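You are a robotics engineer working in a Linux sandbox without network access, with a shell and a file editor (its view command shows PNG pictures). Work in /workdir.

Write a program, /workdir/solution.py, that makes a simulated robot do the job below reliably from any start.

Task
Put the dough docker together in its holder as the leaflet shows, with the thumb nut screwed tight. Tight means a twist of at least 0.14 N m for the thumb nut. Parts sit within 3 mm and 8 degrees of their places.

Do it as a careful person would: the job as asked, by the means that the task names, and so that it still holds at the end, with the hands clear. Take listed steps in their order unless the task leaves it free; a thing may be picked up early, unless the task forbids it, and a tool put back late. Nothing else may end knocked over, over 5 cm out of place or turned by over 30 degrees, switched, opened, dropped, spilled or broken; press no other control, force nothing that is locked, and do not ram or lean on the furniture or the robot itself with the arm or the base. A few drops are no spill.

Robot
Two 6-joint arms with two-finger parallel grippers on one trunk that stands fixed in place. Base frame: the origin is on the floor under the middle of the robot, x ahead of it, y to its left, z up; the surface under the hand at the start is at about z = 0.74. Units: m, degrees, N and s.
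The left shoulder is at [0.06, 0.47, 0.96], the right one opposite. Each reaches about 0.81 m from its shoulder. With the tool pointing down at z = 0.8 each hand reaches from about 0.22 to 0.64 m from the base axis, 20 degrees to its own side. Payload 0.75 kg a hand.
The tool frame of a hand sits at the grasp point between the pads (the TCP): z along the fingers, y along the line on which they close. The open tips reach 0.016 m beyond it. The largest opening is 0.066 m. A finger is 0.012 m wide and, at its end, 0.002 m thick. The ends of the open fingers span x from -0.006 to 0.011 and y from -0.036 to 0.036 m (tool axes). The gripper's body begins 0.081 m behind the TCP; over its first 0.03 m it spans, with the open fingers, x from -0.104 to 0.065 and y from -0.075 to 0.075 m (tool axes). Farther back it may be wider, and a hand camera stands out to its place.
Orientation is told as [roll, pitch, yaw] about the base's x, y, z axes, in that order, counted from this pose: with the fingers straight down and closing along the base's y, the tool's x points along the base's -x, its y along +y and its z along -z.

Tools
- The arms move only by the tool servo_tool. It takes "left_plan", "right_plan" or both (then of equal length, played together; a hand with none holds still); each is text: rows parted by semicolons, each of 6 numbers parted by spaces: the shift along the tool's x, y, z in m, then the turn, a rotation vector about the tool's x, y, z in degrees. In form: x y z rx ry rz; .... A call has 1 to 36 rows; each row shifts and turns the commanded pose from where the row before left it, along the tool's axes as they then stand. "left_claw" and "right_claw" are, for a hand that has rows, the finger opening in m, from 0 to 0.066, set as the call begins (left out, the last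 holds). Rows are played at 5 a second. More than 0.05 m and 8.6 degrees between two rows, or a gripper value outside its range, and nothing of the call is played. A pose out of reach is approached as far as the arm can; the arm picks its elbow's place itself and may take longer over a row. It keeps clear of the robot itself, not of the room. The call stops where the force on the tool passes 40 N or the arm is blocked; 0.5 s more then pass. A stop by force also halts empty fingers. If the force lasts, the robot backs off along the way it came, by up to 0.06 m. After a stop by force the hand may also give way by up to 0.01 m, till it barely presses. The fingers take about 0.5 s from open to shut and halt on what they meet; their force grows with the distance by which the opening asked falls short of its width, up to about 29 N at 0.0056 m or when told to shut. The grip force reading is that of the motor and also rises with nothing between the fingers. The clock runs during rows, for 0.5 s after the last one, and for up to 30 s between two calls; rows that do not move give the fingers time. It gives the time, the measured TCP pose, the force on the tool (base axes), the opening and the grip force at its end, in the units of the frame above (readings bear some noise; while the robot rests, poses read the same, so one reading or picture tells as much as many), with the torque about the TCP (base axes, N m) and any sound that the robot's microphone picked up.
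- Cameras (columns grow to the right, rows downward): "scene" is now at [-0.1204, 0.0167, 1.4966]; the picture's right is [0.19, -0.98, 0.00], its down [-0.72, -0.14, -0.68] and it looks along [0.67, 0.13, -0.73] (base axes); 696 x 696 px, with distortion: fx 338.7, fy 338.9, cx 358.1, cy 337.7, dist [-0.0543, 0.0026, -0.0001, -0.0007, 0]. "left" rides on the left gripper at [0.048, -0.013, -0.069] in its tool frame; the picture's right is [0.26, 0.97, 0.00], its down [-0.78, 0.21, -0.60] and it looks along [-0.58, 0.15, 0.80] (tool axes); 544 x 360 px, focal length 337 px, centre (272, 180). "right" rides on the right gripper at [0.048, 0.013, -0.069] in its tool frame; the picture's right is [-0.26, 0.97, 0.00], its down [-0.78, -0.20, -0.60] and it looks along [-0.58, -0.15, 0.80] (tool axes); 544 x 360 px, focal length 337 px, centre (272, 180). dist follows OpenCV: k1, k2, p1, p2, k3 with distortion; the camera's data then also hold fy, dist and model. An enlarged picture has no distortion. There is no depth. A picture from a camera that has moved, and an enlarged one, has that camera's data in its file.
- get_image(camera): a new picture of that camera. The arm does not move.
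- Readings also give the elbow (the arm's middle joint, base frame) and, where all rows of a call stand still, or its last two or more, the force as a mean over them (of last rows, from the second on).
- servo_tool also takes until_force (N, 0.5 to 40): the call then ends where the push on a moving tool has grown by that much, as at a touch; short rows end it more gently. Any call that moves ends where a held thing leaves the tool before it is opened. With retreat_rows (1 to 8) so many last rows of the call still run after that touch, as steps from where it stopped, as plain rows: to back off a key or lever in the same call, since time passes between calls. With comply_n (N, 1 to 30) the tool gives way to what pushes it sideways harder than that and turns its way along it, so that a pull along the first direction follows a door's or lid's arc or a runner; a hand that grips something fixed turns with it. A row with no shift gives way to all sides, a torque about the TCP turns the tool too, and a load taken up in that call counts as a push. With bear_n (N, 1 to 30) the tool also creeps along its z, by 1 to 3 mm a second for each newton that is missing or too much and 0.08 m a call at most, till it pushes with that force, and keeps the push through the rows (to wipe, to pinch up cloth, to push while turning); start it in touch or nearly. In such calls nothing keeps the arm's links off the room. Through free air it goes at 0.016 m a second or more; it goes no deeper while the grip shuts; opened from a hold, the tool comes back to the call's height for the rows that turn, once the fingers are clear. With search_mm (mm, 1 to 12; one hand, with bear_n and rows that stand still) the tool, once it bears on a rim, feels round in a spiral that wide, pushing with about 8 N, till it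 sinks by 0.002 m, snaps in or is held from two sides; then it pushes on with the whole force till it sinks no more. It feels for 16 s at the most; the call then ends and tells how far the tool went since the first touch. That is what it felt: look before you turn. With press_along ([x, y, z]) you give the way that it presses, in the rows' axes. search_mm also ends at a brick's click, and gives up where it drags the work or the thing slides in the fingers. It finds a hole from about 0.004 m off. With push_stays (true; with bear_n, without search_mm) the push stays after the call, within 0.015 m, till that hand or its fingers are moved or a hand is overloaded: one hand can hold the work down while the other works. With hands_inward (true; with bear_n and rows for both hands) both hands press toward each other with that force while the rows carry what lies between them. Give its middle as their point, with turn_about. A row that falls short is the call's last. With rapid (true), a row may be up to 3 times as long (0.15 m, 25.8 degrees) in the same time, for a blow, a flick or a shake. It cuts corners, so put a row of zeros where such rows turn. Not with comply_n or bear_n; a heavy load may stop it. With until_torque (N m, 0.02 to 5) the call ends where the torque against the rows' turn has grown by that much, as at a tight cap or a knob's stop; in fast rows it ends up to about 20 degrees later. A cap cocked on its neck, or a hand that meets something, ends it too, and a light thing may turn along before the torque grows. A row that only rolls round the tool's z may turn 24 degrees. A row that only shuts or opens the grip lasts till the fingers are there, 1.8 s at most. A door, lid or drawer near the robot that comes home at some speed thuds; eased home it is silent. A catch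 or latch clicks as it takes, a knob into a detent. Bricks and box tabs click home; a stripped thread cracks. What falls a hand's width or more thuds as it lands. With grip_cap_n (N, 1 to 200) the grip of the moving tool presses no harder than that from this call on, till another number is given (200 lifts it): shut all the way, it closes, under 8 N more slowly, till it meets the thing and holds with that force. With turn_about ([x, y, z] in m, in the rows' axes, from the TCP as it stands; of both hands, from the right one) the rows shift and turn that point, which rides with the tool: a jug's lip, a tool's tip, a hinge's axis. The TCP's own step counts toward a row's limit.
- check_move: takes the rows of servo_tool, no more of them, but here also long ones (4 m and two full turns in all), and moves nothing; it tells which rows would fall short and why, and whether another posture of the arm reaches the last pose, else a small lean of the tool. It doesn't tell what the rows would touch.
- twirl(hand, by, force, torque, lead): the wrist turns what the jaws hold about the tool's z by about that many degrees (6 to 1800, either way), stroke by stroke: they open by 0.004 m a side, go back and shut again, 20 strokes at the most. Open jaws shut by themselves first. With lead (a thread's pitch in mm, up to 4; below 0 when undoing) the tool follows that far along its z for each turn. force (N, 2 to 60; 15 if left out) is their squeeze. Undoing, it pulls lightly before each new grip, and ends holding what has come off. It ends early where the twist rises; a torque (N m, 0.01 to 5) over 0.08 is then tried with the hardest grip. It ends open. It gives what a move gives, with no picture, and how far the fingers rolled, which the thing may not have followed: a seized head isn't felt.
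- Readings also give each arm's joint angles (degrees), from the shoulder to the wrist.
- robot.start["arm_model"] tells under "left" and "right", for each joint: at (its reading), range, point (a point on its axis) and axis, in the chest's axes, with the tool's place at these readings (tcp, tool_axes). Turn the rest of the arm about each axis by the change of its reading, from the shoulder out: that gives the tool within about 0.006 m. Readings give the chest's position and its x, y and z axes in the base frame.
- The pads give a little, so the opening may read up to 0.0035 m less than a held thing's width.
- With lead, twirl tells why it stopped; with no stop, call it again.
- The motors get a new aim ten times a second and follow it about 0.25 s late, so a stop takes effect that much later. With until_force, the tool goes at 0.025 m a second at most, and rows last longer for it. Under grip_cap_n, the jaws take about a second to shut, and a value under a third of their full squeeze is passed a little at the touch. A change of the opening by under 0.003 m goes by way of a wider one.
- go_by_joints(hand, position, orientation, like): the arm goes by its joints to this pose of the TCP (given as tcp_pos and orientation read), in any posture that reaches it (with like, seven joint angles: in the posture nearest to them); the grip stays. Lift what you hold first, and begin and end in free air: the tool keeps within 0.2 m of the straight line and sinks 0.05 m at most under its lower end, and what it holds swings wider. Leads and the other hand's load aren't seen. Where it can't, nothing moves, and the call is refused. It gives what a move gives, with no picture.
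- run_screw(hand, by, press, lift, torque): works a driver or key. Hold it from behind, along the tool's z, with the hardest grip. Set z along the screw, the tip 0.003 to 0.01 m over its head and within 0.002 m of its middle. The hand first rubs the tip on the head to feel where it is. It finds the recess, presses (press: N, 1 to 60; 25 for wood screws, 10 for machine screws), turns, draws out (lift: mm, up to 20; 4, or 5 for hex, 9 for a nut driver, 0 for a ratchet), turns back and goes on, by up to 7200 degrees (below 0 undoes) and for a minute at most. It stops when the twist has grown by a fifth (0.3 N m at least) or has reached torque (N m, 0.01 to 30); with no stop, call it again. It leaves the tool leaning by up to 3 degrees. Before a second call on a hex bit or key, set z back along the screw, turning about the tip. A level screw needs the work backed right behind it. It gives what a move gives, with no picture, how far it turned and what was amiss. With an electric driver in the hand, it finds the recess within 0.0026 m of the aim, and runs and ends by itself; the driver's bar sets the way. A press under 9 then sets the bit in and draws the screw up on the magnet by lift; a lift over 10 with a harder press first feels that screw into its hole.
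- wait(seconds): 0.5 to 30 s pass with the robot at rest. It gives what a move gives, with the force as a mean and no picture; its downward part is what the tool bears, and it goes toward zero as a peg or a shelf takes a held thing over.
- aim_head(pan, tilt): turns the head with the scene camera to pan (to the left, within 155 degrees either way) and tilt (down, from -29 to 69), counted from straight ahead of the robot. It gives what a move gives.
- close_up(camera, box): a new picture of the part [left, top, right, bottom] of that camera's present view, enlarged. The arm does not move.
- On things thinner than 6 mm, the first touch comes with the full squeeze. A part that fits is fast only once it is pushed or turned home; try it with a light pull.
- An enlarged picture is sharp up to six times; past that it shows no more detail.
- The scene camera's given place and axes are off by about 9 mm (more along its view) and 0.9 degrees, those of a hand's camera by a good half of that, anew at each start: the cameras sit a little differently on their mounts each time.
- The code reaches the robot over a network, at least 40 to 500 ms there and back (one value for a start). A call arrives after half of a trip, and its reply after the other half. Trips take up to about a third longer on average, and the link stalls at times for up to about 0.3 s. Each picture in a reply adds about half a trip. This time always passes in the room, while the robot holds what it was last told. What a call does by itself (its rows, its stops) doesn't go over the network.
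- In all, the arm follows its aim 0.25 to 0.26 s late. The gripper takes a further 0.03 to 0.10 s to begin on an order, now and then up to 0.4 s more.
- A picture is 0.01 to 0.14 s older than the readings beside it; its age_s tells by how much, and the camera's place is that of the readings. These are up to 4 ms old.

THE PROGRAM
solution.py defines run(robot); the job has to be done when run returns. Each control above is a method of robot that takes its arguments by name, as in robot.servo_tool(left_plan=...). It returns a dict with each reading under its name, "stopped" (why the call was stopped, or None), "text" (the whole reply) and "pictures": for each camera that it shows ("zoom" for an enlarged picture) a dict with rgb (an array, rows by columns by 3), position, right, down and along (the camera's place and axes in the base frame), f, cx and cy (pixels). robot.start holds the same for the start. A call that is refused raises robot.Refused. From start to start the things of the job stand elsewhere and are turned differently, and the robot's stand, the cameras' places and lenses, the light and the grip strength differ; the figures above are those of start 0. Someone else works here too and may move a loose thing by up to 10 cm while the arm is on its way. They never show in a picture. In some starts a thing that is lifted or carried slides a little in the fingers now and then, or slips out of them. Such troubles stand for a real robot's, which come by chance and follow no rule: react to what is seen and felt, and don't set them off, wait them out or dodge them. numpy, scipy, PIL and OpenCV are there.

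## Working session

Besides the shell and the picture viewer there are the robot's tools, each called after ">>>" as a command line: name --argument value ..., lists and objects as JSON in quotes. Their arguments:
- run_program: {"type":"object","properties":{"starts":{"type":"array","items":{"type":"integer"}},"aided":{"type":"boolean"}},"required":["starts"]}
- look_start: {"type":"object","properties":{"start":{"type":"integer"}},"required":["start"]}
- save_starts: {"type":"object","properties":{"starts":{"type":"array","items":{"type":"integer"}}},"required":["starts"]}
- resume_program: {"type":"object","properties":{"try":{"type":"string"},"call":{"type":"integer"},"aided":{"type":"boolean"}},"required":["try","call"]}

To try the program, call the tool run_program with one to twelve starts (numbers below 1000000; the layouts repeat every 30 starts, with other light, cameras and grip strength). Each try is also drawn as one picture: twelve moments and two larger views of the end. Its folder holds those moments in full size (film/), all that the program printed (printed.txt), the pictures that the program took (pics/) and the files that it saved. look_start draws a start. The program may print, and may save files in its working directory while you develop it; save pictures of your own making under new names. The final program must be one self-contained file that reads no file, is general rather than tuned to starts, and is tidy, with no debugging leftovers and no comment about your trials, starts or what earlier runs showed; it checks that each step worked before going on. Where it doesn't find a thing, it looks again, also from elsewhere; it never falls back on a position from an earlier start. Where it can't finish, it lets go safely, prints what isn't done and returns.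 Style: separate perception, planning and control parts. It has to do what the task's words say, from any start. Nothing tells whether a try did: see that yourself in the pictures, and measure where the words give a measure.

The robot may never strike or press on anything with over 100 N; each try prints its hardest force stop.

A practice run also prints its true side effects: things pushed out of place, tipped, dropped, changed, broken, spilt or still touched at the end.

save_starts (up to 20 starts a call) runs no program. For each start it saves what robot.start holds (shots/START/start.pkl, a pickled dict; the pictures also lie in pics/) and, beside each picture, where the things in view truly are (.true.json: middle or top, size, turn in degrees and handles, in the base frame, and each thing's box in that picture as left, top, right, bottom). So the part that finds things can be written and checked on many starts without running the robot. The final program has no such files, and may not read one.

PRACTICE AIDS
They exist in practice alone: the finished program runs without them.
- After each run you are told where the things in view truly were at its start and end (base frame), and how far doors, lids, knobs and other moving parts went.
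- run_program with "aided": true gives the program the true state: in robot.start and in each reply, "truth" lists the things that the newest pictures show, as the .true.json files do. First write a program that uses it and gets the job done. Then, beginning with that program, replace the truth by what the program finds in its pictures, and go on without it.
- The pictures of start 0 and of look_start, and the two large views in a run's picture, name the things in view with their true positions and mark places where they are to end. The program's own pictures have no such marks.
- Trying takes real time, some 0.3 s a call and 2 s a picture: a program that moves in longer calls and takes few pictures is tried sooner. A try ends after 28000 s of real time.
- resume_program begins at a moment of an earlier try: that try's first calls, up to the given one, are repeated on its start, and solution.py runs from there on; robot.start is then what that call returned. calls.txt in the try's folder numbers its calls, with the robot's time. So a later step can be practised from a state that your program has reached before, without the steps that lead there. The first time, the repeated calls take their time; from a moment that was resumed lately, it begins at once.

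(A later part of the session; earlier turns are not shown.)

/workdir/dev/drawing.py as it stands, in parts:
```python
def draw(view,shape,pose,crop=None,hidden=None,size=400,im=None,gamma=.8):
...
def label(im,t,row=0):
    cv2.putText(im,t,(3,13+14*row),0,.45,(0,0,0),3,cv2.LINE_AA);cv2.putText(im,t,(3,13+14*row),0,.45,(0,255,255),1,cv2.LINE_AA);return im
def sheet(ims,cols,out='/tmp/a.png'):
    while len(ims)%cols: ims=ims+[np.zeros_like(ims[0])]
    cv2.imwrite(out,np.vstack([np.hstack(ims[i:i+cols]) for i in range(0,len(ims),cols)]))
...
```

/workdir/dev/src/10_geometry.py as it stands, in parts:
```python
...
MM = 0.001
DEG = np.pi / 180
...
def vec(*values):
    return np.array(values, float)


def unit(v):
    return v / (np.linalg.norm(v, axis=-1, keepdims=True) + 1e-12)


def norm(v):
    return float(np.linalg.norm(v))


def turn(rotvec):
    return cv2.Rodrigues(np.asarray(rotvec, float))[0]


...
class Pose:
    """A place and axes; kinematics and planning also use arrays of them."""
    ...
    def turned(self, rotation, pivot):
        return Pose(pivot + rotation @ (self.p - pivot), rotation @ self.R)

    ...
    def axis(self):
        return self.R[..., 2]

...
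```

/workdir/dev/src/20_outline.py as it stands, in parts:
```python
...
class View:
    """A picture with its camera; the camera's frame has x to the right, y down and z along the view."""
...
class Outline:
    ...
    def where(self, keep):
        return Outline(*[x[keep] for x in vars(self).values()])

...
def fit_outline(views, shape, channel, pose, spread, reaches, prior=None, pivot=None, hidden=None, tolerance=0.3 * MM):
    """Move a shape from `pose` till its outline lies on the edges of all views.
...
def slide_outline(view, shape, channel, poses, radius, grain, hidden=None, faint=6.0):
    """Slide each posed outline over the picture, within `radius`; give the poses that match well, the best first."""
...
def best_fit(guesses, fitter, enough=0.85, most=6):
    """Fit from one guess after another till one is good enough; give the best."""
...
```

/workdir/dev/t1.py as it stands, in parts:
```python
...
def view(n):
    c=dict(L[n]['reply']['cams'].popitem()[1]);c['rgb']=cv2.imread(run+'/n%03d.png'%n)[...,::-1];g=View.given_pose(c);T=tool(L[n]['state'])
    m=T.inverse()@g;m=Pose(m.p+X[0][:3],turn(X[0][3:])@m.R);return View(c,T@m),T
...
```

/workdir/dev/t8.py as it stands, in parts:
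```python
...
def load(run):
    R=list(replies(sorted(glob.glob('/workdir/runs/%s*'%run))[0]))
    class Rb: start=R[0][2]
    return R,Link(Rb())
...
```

```bash
cd /workdir; cat > dev/load.py <<'EOF'
"""exec this: the present sources plus drawing helpers and the recorded sets"""
import sys,glob,pickle,os,time,json
exec(''.join(open(f).read() for f in sorted(glob.glob('/workdir/dev/src/*.py'))))
exec(open('/workdir/dev/drawing.py').read())
np.set_printoptions(precision=2, suppress=True, linewidth=200); cv2.setNumThreads(1)
def mm(v): return np.round(np.asarray(v) / MM, 1)
def dg(v): return np.round(np.asarray(v) / DEG, 1)
def show(*a,**k): pass
def note(*a): pass
def mkview(d):
    v=View(dict(rgb=cv2.imdecode(d['rgb'],1),f=d['f'],cx=d['centre'][0],cy=d['centre'][1]),Pose(*d['pose']))
    v.tool=d['tool'] and Pose(*d['tool']);v.opening=d['opening'];return v
def sets(key,pat='*'):
    for f in sorted(glob.glob('/workdir/dev/sets/%s.pkl'%pat),key=lambda f:(f.split('_')[0],int(f.split('start')[1][:-4]))):
        for e in pickle.load(open(f,'rb'))[key]:
            e['run']=os.path.basename(f)[:-4];yield e
EOF
cat > dev/t20.py <<'EOF'
exec(open('/workdir/dev/load.py').read())
def leaning(pose, most, count, pivot):
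    leans = np.linspace(-most, most, count)
    return [pose.turned(turn(vec(a, b, 0)), pivot) for a in leans for b in leans]
def fit_tip(view, guess, doubt, bare):
    shape, end = axle_shape(bare), axle_shape(0)
    def fitter(pose):
        pose = slide_outline(view, shape, "grey", leaning(pose, 9 * DEG, 7, pose.p), 0.25 * MM, 0.25 * MM, behind_fingers, faint=3)[:1] or [pose]
        return fit_outline([view], shape, "grey", pose[0], [doubt] * 3 + [0.05, 0.05, 0.001], vec(1, 0.6, 0.4, 0.4) * MM,
                           prior=Pose(pose[0].p), hidden=behind_fingers, tolerance=0.15 * MM)
    guesses = [Pose(guess + k * doubt * unit(guess - view.pose.p)) for k in (0, -0.5, 0.5, -1, 1)]
    return best_fit(slide_outline(view, end, "grey", guesses, doubt, 0.25 * MM, behind_fingers, faint=3), fitter, 0.75, 8)
_ax=axle_shape
def axle_shape(bare):
    def shape(eye):
        o=_ax(max(bare,.005))(eye)
        return o if bare else o.where(o.groups!='flanks')
    return shape
ims=[];rows=[]
for e in sets('tip'):
    v=mkview(e['view']);t=time.time();f=fit_tip(v,e['guess'],e['doubt'],e['bare']);t=time.time()-t
    old=e['res'] and Pose(*e['res']);d=norm(old.p-f.pose.p) if old and f.pose else np.nan
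    odd=not(d<1*MM and f.support>.7 and f.groups.get('face',0)>.7)
    rows.append((f.support,f.groups.get('face',0),d,t))
    if odd:
        print(e['run'],e['n'],'%.2f'%f.support,{k:round(x,2) for k,x in sorted(f.groups.items())},'off',mm(f.pose.p-e['guess']),'lean',dg(f.pose.axis[:2]),'vs old',mm(d),old and dg(old.axis[:2]))
        ims.append(label(label(draw(v,axle_shape(e['bare']),f.pose,crop=(v.size/2,v.size.max()*.8),hidden=behind_fingers,size=230),'%s %d'%(e['run'][4:],e['n'])),'%.2f %.2f'%rows[-1][:2],1))
rows=np.array(rows);print(len(rows),len(ims),np.nanpercentile(rows,[5,25,50,75,95],axis=0))
sheet(ims[:48],8)
EOF
python3 dev/t20.py
```

```text
020_start1 204 0.82 {'cone': 0.97, 'face': 0.66, 'flanks': 0.82} off [-2.9 -0.1 -1.4] lean [-1.1 -0.2] vs old 0.1 [-1.1 -0.2]
020_start1 227 0.80 {'cone': 0.81, 'face': 0.66, 'flanks': 0.96} off [-2.1 -0.  -2.5] lean [ 2.5 -0.4] vs old 0.1 [ 2.6 -0.3]
020_start1 282 0.67 {'cone': 0.5, 'face': 1.0, 'flanks': 0.5} off [ 0.2 -0.   1.4] lean [-1.8 -0.2] vs old 2.7 [ 0.1 -1. ]
020_start1 307 0.78 {'cone': 0.38, 'face': 1.0, 'flanks': 1.0} off [ 0.4 -0.4  1.9] lean [ 6.  -8.8] vs old 1.6 [-1.1 -0.3]
020_start1 331 0.86 {'cone': 0.59, 'face': 1.0, 'flanks': 1.0} off [0.9 0.3 1.7] lean [ 9.1 -4.2] vs old 2.4 [-0.9 -0.7]
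020_start1 393 0.80 {'cone': 0.97, 'face': 0.59, 'flanks': 0.86} off [-0.2 -1.2 -0.4] lean [-0.9  0.3] vs old 0.0 [-0.9  0.3]
020_start1 419 0.78 {'cone': 0.69, 'face': 1.0, 'flanks': 0.64} off [2.3 1.9 4.4] lean [-2.9 -3.5] vs old 2.1 [-0.5 -0.7]
020_start1 476 0.67 {'cone': 0.13, 'face': 0.94, 'flanks': 0.64} off [-0.3  0.9 -0.1] lean [-0.6  1.7] vs old 0.0 [-0.6  1.7]
020_start1 483 0.71 {'cone': 0.73, 'face': 0.5, 'flanks': 0.93} off [2.5 0.7 1.7] lean [ 2.3 -0.9] vs old 10.5 [-0.2 -1.1]
020_start1 485 0.76 {'cone': 0.88, 'face': 0.56, 'flanks': 0.93} off [ 2.8 -7.4 -6.5] lean [ 2.6 -1.1] vs old 0.0 [ 2.6 -1.1]
020_start3 151 0.68 {'cone': 0.69, 'face': 0.5, 'flanks': 0.89} off [ 2.2  2.5 -1. ] lean [-0.5 -0.2] vs old 0.1 [-0.5 -0.2]
020_start3 204 0.73 {'cone': 0.75, 'face': 0.56, 'flanks': 0.89} off [-0.1  1.7 -1.3] lean [-1.2 -0.2] vs old 0.0 [-1.2 -0.2]
020_start3 253 0.78 {'cone': 0.84, 'face': 0.75, 'flanks': 0.75} off [ 0.4 -0.1  0.3] lean [-0.7  0.4] vs old 1.3 [-1.9 -0.3]
020_start3 352 0.75 {'cone': 0.56, 'face': 1.0, 'flanks': 0.68} off [ 0.5 -0.2  2.7] lean [-2.6  1.2] vs old 2.4 [0.1 0.8]
020_start3 440 0.61 {'cone': 0.25, 'face': 0.5, 'flanks': 0.93} off [-3.4  0.2  0.7] lean [ 0.2 -0.6] vs old 0.0 [ 0.2 -0.6]
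020_start4 298 0.84 {'cone': 0.84, 'face': 0.78, 'flanks': 0.89} off [-2.1  0.4 -4. ] lean [ 4.7 -1.7] vs old 1.2 [ 1.4 -0.3]
020_start4 380 0.88 {'cone': 0.81, 'face': 0.97, 'flanks': 0.86} off [ 0.3  0.6 -0.4] lean [-1.3 -1.1] vs old 1.3 [-0.9 -3.2]
020_start5 343 0.68 {'cone': 0.56, 'face': 1.0, 'flanks': 0.46} off [0.3 0.6 3.6] lean [-2.3 -3.5] vs old 2.4 [ 1.6 -0.8]
020_start5 442 0.77 {'cone': 0.88, 'face': 0.53, 'flanks': 0.93} off [-2.8  5.3  0.6] lean [-0.2 -6.4] vs old 3.0 [-2.7  0.9]
020_start5 444 0.83 {'cone': 0.91, 'face': 0.72, 'flanks': 0.86} off [ 0.5  0.1 -1.2] lean [-2.1 -5.5] vs old 1.1 [-2.7  1.2]
020_start6 124 0.42 {'cone': 0.38, 'face': 0.16, 'flanks': 0.79} off [ 8.6  1.5 -2.4] lean [-0.9 -6.2] vs old nan None
020_start6 126 0.48 {'cone': 0.34, 'face': 0.19, 'flanks': 0.96} off [11.4  0.1 -1.3] lean [ 1.6 -6.2] vs old nan None
020_start6 128 0.86 {'cone': 0.81, 'face': 0.88, 'flanks': 0.89} off [ 10.  -16.9  -1.5] lean [-0.  -1.4] vs old nan None
020_start6 134 0.77 {'cone': 0.94, 'face': 0.69, 'flanks': 0.68} off [-0.5  0.8 -3.7] lean [ 1.7 -5.9] vs old 1.6 [ 0.1 -1.5]
020_start6 179 0.80 {'cone': 0.5, 'face': 0.94, 'flanks': 1.0} off [3.3 2.4 1.2] lean [-9.4 -7.4] vs old 1.6 [-2.1 -3.6]
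020_start6 233 0.84 {'cone': 0.56, 'face': 0.97, 'flanks': 1.0} off [ 3.8  3.2 -0.5] lean [-8.7 -7.6] vs old 1.9 [-1.8 -2.3]
020_start6 235 0.76 {'cone': 0.72, 'face': 0.84, 'flanks': 0.71} off [-0.5 -0.6  1.9] lean [ 1.  -3.2] vs old 1.1 [-1.6 -3.9]
020_start6 286 0.72 {'cone': 0.38, 'face': 0.91, 'flanks': 0.89} off [2.1 3.  1.4] lean [-5.9 -9.8] vs old 1.1 [ 0.  -3.7]
020_start6 364 0.87 {'cone': 0.88, 'face': 1.0, 'flanks': 0.71} off [-0.6  0.2  1. ] lean [-0.5 -3. ] vs old 1.5 [ 1.8 -1.2]
020_start6 388 0.77 {'cone': 0.91, 'face': 0.62, 'flanks': 0.79} off [ 0.4  0.6 -1.7] lean [-3.3 -8. ] vs old 1.1 [-1.4 -4.1]
020_start6 500 0.79 {'cone': 0.75, 'face': 0.66, 'flanks': 1.0} off [-0.1  1.2  0.4] lean [-0.8 -1.1] vs old 0.0 [-0.8 -1.1]
020_start6 503 0.84 {'cone': 0.91, 'face': 0.62, 'flanks': 1.0} off [-0.9  1.5 -0.1] lean [-0.6 -2.3] vs old 0.0 [-0.6 -2.3]
020_start7 67 0.79 {'cone': 0.41, 'face': 1.0, 'flanks': 1.0} off [-10.8  -7.7   3.7] lean [9.8 2.5] vs old nan None
020_start7 242 0.63 {'cone': 0.34, 'face': 0.59, 'flanks': 1.0} off [ 3.1 -1.4 -8.9] lean [3.3 7.8] vs old nan None
020_start7 244 0.52 {'cone': 0.38, 'face': 0.41, 'flanks': 0.82} off [-4.5  2.4  5.9] lean [5.4 1. ] vs old nan None
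020_start7 253 0.85 {'cone': 0.78, 'face': 0.97, 'flanks': 0.79} off [-0.6  0.2  0.5] lean [2.2 3.1] vs old 3.2 [-1.1 -2.1]
020_start7 345 0.79 {'cone': 0.41, 'face': 1.0, 'flanks': 1.0} off [-0.4 -0.8  2.1] lean [ 5.2 -1.5] vs old 1.0 [2.5 1.5]
020_start8 27 0.51 {'cone': 0.31, 'face': 0.38, 'flanks': 0.89} off [-5.  13.  -8.7] lean [ 0.6 -1.8] vs old nan None
020_start8 29 0.30 {'cone': 0.25, 'face': 0.16, 'flanks': 0.54} off [  2.8   7.5 -30.2] lean [10.3  0.7] vs old nan None
020_start8 157 0.82 {'cone': 0.78, 'face': 0.78, 'flanks': 0.89} off [ 5.1  3.9 -0.5] lean [2.6 3.4] vs old 1.5 [ 0.3 -0.6]
020_start8 388 0.83 {'cone': 0.69, 'face': 1.0, 'flanks': 0.79} off [-0.   0.2 -0.1] lean [-2.1 -1.5] vs old 2.4 [ 0.4 -0.7]
020_start8 412 0.78 {'cone': 0.66, 'face': 1.0, 'flanks': 0.68} off [ 0.2 -0.   3.8] lean [-1.4 -3.3] vs old 2.5 [ 0.7 -0.3]
020_start9 100 0.76 {'cone': 0.44, 'face': 1.0, 'flanks': 0.86} off [ 0.3 -0.9  0.7] lean [ 8.7 -6.5] vs old 1.2 [ 0.4 -0.5]
020_start9 193 0.79 {'cone': 0.47, 'face': 1.0, 'flanks': 0.93} off [ 0.4 -0.6  1.6] lean [ 5.8 -5.4] vs old 2.0 [ 1.9 -2. ]
020_start9 217 0.77 {'cone': 0.72, 'face': 1.0, 'flanks': 0.57} off [-0.9 -0.3  0.9] lean [-2.2  1.7] vs old 1.1 [ 0.2 -2.4]
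020_start10 153 0.47 {'cone': 0.47, 'face': 0.28, 'flanks': 0.72} off [  9.7   1.2 -15.2] lean [-1. -3.] vs old nan None
020_start10 155 0.46 {'cone': 0.34, 'face': 0.28, 'flanks': 0.79} off [  7.1   5.7 -10.6] lean [ 6.9 -3.1] vs old nan None
020_start10 157 0.61 {'cone': 0.81, 'face': 0.5, 'flanks': 0.5} off [  6.2 -18.   -5.7] lean [1.8 1.2] vs old 32.3 [-2.1 -2.4]
020_start10 180 0.47 {'cone': 0.34, 'face': 0.34, 'flanks': 0.75} off [ -1.    2.4 -12.4] lean [-1.6  2.7] vs old nan None
020_start10 182 0.55 {'cone': 0.41, 'face': 0.31, 'flanks': 1.0} off [  7.3 -10.3  -6.4] lean [-8.9 -1.3] vs old 13.6 [-3.6 -1.4]
020_start10 184 0.61 {'cone': 0.34, 'face': 0.91, 'flanks': 0.57} off [ 0.8 -8.8 22.1] lean [ -5.2 -10.8] vs old 31.7 [-4.2 -3.9]
020_start10 224 0.67 {'cone': 0.81, 'face': 0.25, 'flanks': 1.0} off [-10.9  -6.6   4.2] lean [17.1  2.5] vs old 7.3 [-4.5 -0.3]
020_start10 226 0.53 {'cone': 0.56, 'face': 0.47, 'flanks': 0.57} off [-8.  -5.4 -6.7] lean [13.8 -1.7] vs old 4.0 [-5.5 -1.3]
020_start10 228 0.41 {'cone': 0.81, 'face': 0.0, 'flanks': 0.43} off [-6.6 -2.8 -6.2] lean [6.4 1.7] vs old nan None
020_start10 232 0.47 {'cone': 0.34, 'face': 0.31, 'flanks': 0.79} off [15.  -0.5 -7.6] lean [ 3.7 -0.2] vs old nan None
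020_start10 234 0.42 {'cone': 0.34, 'face': 0.31, 'flanks': 0.65} off [ 15.9  -0.9 -16.6] lean [3.9 0.2] vs old nan None
020_start10 236 0.40 {'cone': 0.88, 'face': 0.19, 'flanks': 0.11} off [-12.3  -6.7  25.4] lean [-0.5  4.5] vs old nan None
020_start12 147 0.92 {'cone': 0.81, 'face': 1.0, 'flanks': 0.96} off [-0.7 -7.2 -5.1] lean [-1.3 -3.1] vs old 1.3 [-1.9  0.5]
020_start12 149 0.85 {'cone': 0.69, 'face': 1.0, 'flanks': 0.86} off [ 0.3 -0.5 -1.1] lean [-1.3 -3.4] vs old 1.2 [ 0.1 -1.1]
020_start12 171 0.84 {'cone': 0.72, 'face': 0.88, 'flanks': 0.93} off [ 2.1 -2.2  5.5] lean [-1.5 -3.3] vs old nan None
020_start12 173 0.80 {'cone': 0.69, 'face': 0.97, 'flanks': 0.75} off [ 5.7 -4.1  5.7] lean [ 0. -1.] vs old 23.0 [ 1.8 -0.4]
020_start12 175 0.82 {'cone': 0.75, 'face': 0.88, 'flanks': 0.82} off [  0.3 -16.7  13.9] lean [-0.7 -2.3] vs old 35.8 [0.6 0.3]
020_start12 248 0.89 {'cone': 0.78, 'face': 1.0, 'flanks': 0.89} off [-0.3  1.2 -1.5] lean [ 0.8 -3. ] vs old 1.2 [-1.4 -0.1]
020_start12 271 0.88 {'cone': 0.78, 'face': 1.0, 'flanks': 0.86} off [ 0.7 -0.4  1.3] lean [-1.3 -3.7] vs old 1.1 [ 2.3 -3.7]
020_start12 295 0.77 {'cone': 0.75, 'face': 1.0, 'flanks': 0.54} off [-0.3  1.7 -0. ] lean [-3.8 -2.6] vs old 1.1 [-1.   3.1]
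020_start12 390 0.91 {'cone': 0.75, 'face': 1.0, 'flanks': 1.0} off [-2.3  0.7  1.1] lean [ 0.1 -2.5] vs old 2.1 [1.5 2.2]
020_start17 116 0.84 {'cone': 0.78, 'face': 1.0, 'flanks': 0.71} off [ 0.3 -0.8  0.6] lean [3.8 8.4] vs old 2.4 [ 1.8 -1.1]
020_start17 325 0.78 {'cone': 0.69, 'face': 0.91, 'flanks': 0.75} off [-5.6 -5.9  2.2] lean [-3.   0.4] vs old 1.1 [-0.9  0.1]
220 68 [[0.52 0.34 0.   0.15]
 [0.78 0.9  0.   0.17]
 [0.83 1.   0.   0.19]
 [0.89 1.   0.   0.28]
 [0.95 1.   0.   0.58]]
```

View /tmp/a.png

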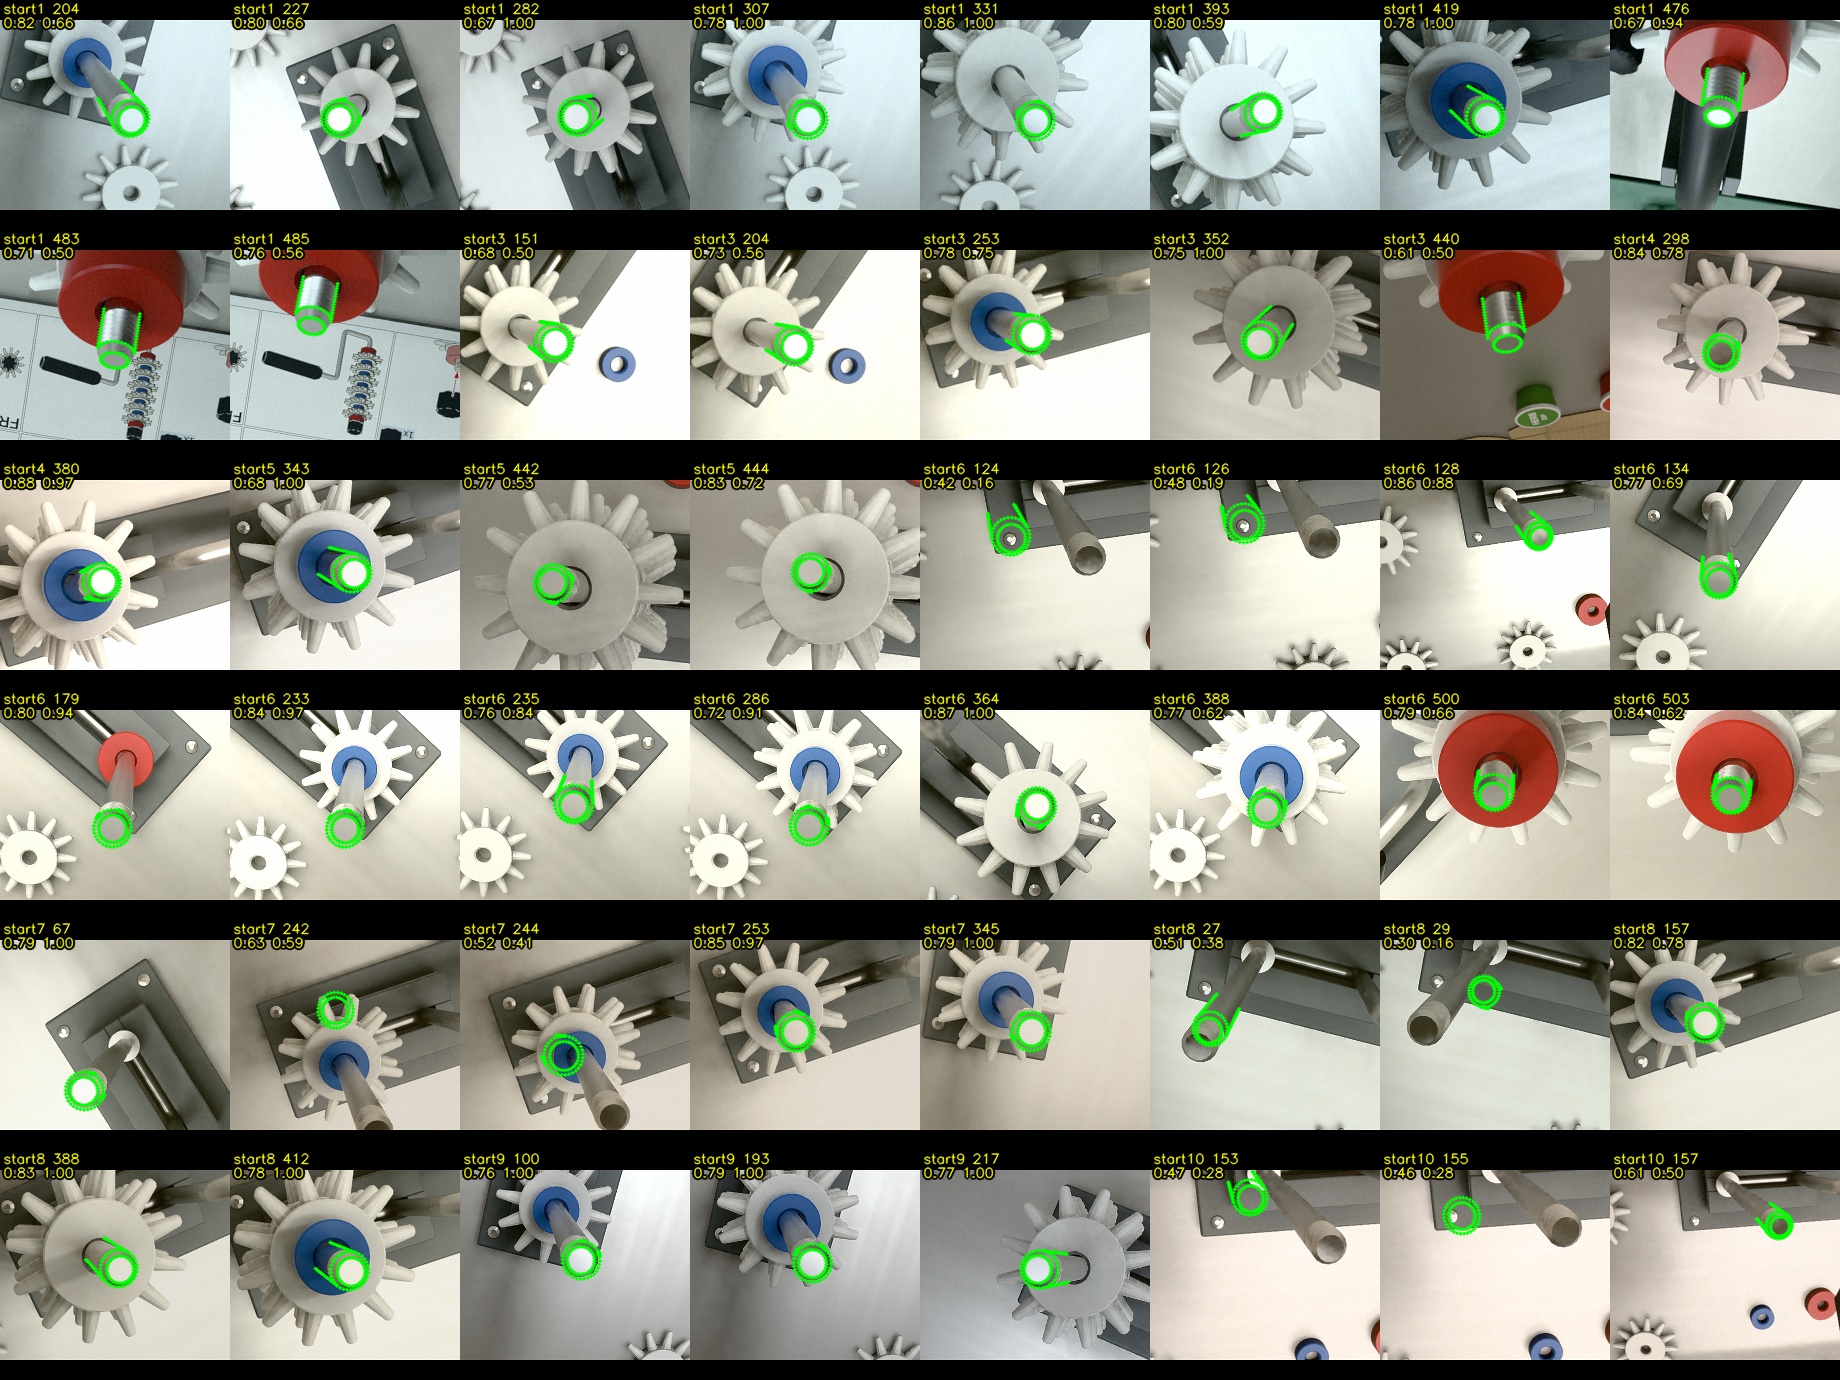

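```bash
cd /workdir; cat > dev/t20.py <<'EOF'
exec(open('/workdir/dev/load.py').read())
def tip_shape(eye):
    o=axle_shape(.01)(eye);return o.where(o.groups!='flanks')
def fit_tip(view, guess, doubt, bare):
    shape = axle_shape(bare)
    def fitter(pose):
        return fit_outline([view], shape, "grey", pose, [doubt] * 3 + [0.05, 0.05, 0.001], vec(1,1, 0.6, 0.4, 0.4) * MM,
                           hidden=behind_fingers, tolerance=0.15 * MM)
    guesses = [Pose(guess + k * doubt * unit(guess - view.pose.p)) for k in (0, -0.4, 0.4, -.8, .8)]
    return best_fit(slide_outline(view, tip_shape, "grey", guesses, doubt, 0.25 * MM, behind_fingers, faint=3), fitter, 0.8, 8)
ims=[];rows=[]
for e in sets('tip'):
    v=mkview(e['view']);t=time.time();f=fit_tip(v,e['guess'],20*MM,e['bare']);t=time.time()-t
    old=e['res'] and Pose(*e['res']);d=norm(old.p-f.pose.p) if old and f.pose else np.nan
    odd=not(d<1.5*MM and f.support>.65 and f.groups.get('face',0)>.5)
    rows.append((f.support,f.groups.get('face',0),d,t))
    if odd:
        print(e['run'],e['n'],'%.2f'%f.support,{k:round(x,2) for k,x in sorted(f.groups.items())},'off',mm(f.pose.p-e['guess']),'lean',dg(f.pose.axis[:2]),'vs old',mm(d),old and dg(old.axis[:2]))
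        ims.append(label(label(draw(v,axle_shape(e['bare']),f.pose,crop=(v.size/2,v.size.max()*.9),hidden=behind_fingers,size=230),'%s %d'%(e['run'][4:],e['n'])),'%.2f %.2f'%rows[-1][:2],1))
rows=np.array(rows);print(len(rows),len(ims),np.nanpercentile(rows,[5,25,50,75,95],axis=0))
sheet(ims[:40],8)
EOF
python3 dev/t20.py
```

```text
020_start1 483 0.71 {'cone': 0.73, 'face': 0.5, 'flanks': 0.93} off [2.5 0.7 1.7] lean [ 2.3 -0.9] vs old 10.4 [-0.2 -1.1]
020_start1 487 0.47 {'cone': 0.33, 'face': 0.38, 'flanks': 0.64} off [-1.4 17.5 -9.6] lean [-1.   0.1] vs old 20.6 [-0.8 -1.2]
020_start3 151 0.67 {'cone': 0.69, 'face': 0.47, 'flanks': 0.89} off [ 2.2  2.5 -1. ] lean [-0.5 -0.2] vs old 0.1 [-0.5 -0.2]
020_start3 440 0.53 {'cone': 0.5, 'face': 0.59, 'flanks': 0.46} off [-6.  21.2  9.4] lean [-3.2 -1.4] vs old 22.9 [ 0.2 -0.6]
020_start5 343 0.70 {'cone': 0.56, 'face': 1.0, 'flanks': 0.5} off [0.3 0.6 3.6] lean [-2.2 -3.5] vs old 2.4 [ 1.6 -0.8]
020_start5 372 0.72 {'cone': 0.62, 'face': 1.0, 'flanks': 0.5} off [0.  0.4 3.7] lean [-2.2 -1.9] vs old 2.4 [ 1.7 -1.3]
020_start6 124 0.90 {'cone': 0.81, 'face': 0.97, 'flanks': 0.93} off [  2.4 -14.2  -1.2] lean [ 0.2 -1.2] vs old nan None
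020_start6 126 0.88 {'cone': 0.78, 'face': 0.94, 'flanks': 0.93} off [  6.  -15.5  -1.4] lean [ 0.3 -1.2] vs old nan None
020_start6 128 0.89 {'cone': 0.84, 'face': 0.91, 'flanks': 0.93} off [ 10.1 -16.8  -1.3] lean [-0.1 -1.4] vs old nan None
020_start7 67 0.84 {'cone': 0.78, 'face': 0.97, 'flanks': 0.75} off [-11.   -7.7   2.6] lean [ 2.8 -1. ] vs old nan None
020_start7 242 0.42 {'cone': 0.62, 'face': 0.25, 'flanks': 0.39} off [-3.7  4.3 15.6] lean [-2.2 -0.6] vs old nan None
020_start7 244 0.95 {'cone': 0.83, 'face': 1.0, 'flanks': 1.0} off [-21.   -4.5   1.8] lean [0.8 3.5] vs old nan None
020_start8 27 0.97 {'cone': 0.94, 'face': 1.0, 'flanks': 0.96} off [-6.4 13.2  1.9] lean [-1.6 -1. ] vs old nan None
020_start8 29 0.91 {'cone': 0.84, 'face': 0.91, 'flanks': 1.0} off [-3.1 15.4  2.4] lean [-1.7 -1.1] vs old nan None
020_start8 388 0.83 {'cone': 0.69, 'face': 1.0, 'flanks': 0.79} off [-0.   0.2 -0.1] lean [-2.1 -1.5] vs old 2.4 [ 0.4 -0.7]
020_start10 153 0.87 {'cone': 0.91, 'face': 0.91, 'flanks': 0.79} off [ -0.8 -14.7  -3.2] lean [-0.2 -2.2] vs old nan None
020_start10 155 0.84 {'cone': 0.84, 'face': 0.84, 'flanks': 0.82} off [  2.9 -16.1  -3.5] lean [-0.3 -2.3] vs old nan None
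020_start10 157 0.73 {'cone': 0.78, 'face': 0.59, 'flanks': 0.82} off [  6.4 -17.8  -4.2] lean [-0.1 -1.6] vs old 32.6 [-2.1 -2.4]
020_start10 180 0.47 {'cone': 0.84, 'face': 0.19, 'flanks': 0.36} off [ 12.3  -9.3 -17.9] lean [ 0.1 -1.1] vs old nan None
020_start10 182 0.48 {'cone': 0.53, 'face': 0.44, 'flanks': 0.46} off [  7.7 -10.4  -6.5] lean [-0.7 -1.2] vs old 13.5 [-3.6 -1.4]
020_start10 184 0.58 {'cone': 0.88, 'face': 0.12, 'flanks': 0.75} off [ 5.1 -5.3 -9. ] lean [-5.1 -4.2] vs old 0.1 [-4.2 -3.9]
020_start10 224 0.54 {'cone': 0.94, 'face': 0.41, 'flanks': 0.25} off [-14.7  -7.4  -2.1] lean [-4.3 -2.8] vs old 0.1 [-4.5 -0.3]
020_start10 226 0.64 {'cone': 0.78, 'face': 0.19, 'flanks': 1.0} off [-5.3 -5.   3.1] lean [15.  2.] vs old 6.8 [-5.5 -1.3]
020_start10 228 0.59 {'cone': 0.84, 'face': 0.03, 'flanks': 0.93} off [-3.1 -2.4  3.3] lean [12.8  0.9] vs old nan None
020_start10 232 0.48 {'cone': 0.94, 'face': 0.28, 'flanks': 0.18} off [-13.7  -5.2  25.8] lean [-2.7  0.6] vs old nan None
020_start10 234 0.48 {'cone': 0.97, 'face': 0.25, 'flanks': 0.18} off [-12.2  -6.3  23.9] lean [-2.7  0.2] vs old nan None
020_start10 236 0.45 {'cone': 0.91, 'face': 0.16, 'flanks': 0.25} off [-12.6  -6.8  24.7] lean [-1.9  1.1] vs old nan None
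020_start12 171 0.83 {'cone': 0.69, 'face': 0.88, 'flanks': 0.93} off [ 2.1 -2.2  5.5] lean [-1.4 -3.3] vs old nan None
020_start12 173 0.87 {'cone': 0.72, 'face': 0.97, 'flanks': 0.93} off [ 5.8 -4.1  5.8] lean [-1.5 -3.2] vs old 23.1 [ 1.8 -0.4]
020_start12 175 0.82 {'cone': 0.75, 'face': 0.88, 'flanks': 0.82} off [  0.3 -16.7  13.9] lean [-0.7 -2.3] vs old 35.8 [0.6 0.3]
020_start12 181 0.90 {'cone': 0.84, 'face': 0.97, 'flanks': 0.89} off [ 0.5 -0.4  0.5] lean [ 1.6 -3.3] vs old 2.1 [-0.2 -0.6]
020_start12 390 0.91 {'cone': 0.75, 'face': 1.0, 'flanks': 1.0} off [-2.3  0.7  1.1] lean [ 0.1 -2.5] vs old 2.1 [1.5 2.2]
220 32 [[0.64 0.47 0.   0.28]
 [0.8  0.91 0.   0.31]
 [0.86 1.   0.   0.33]
 [0.9  1.   0.   0.35]
 [0.95 1.   0.   0.39]]
```

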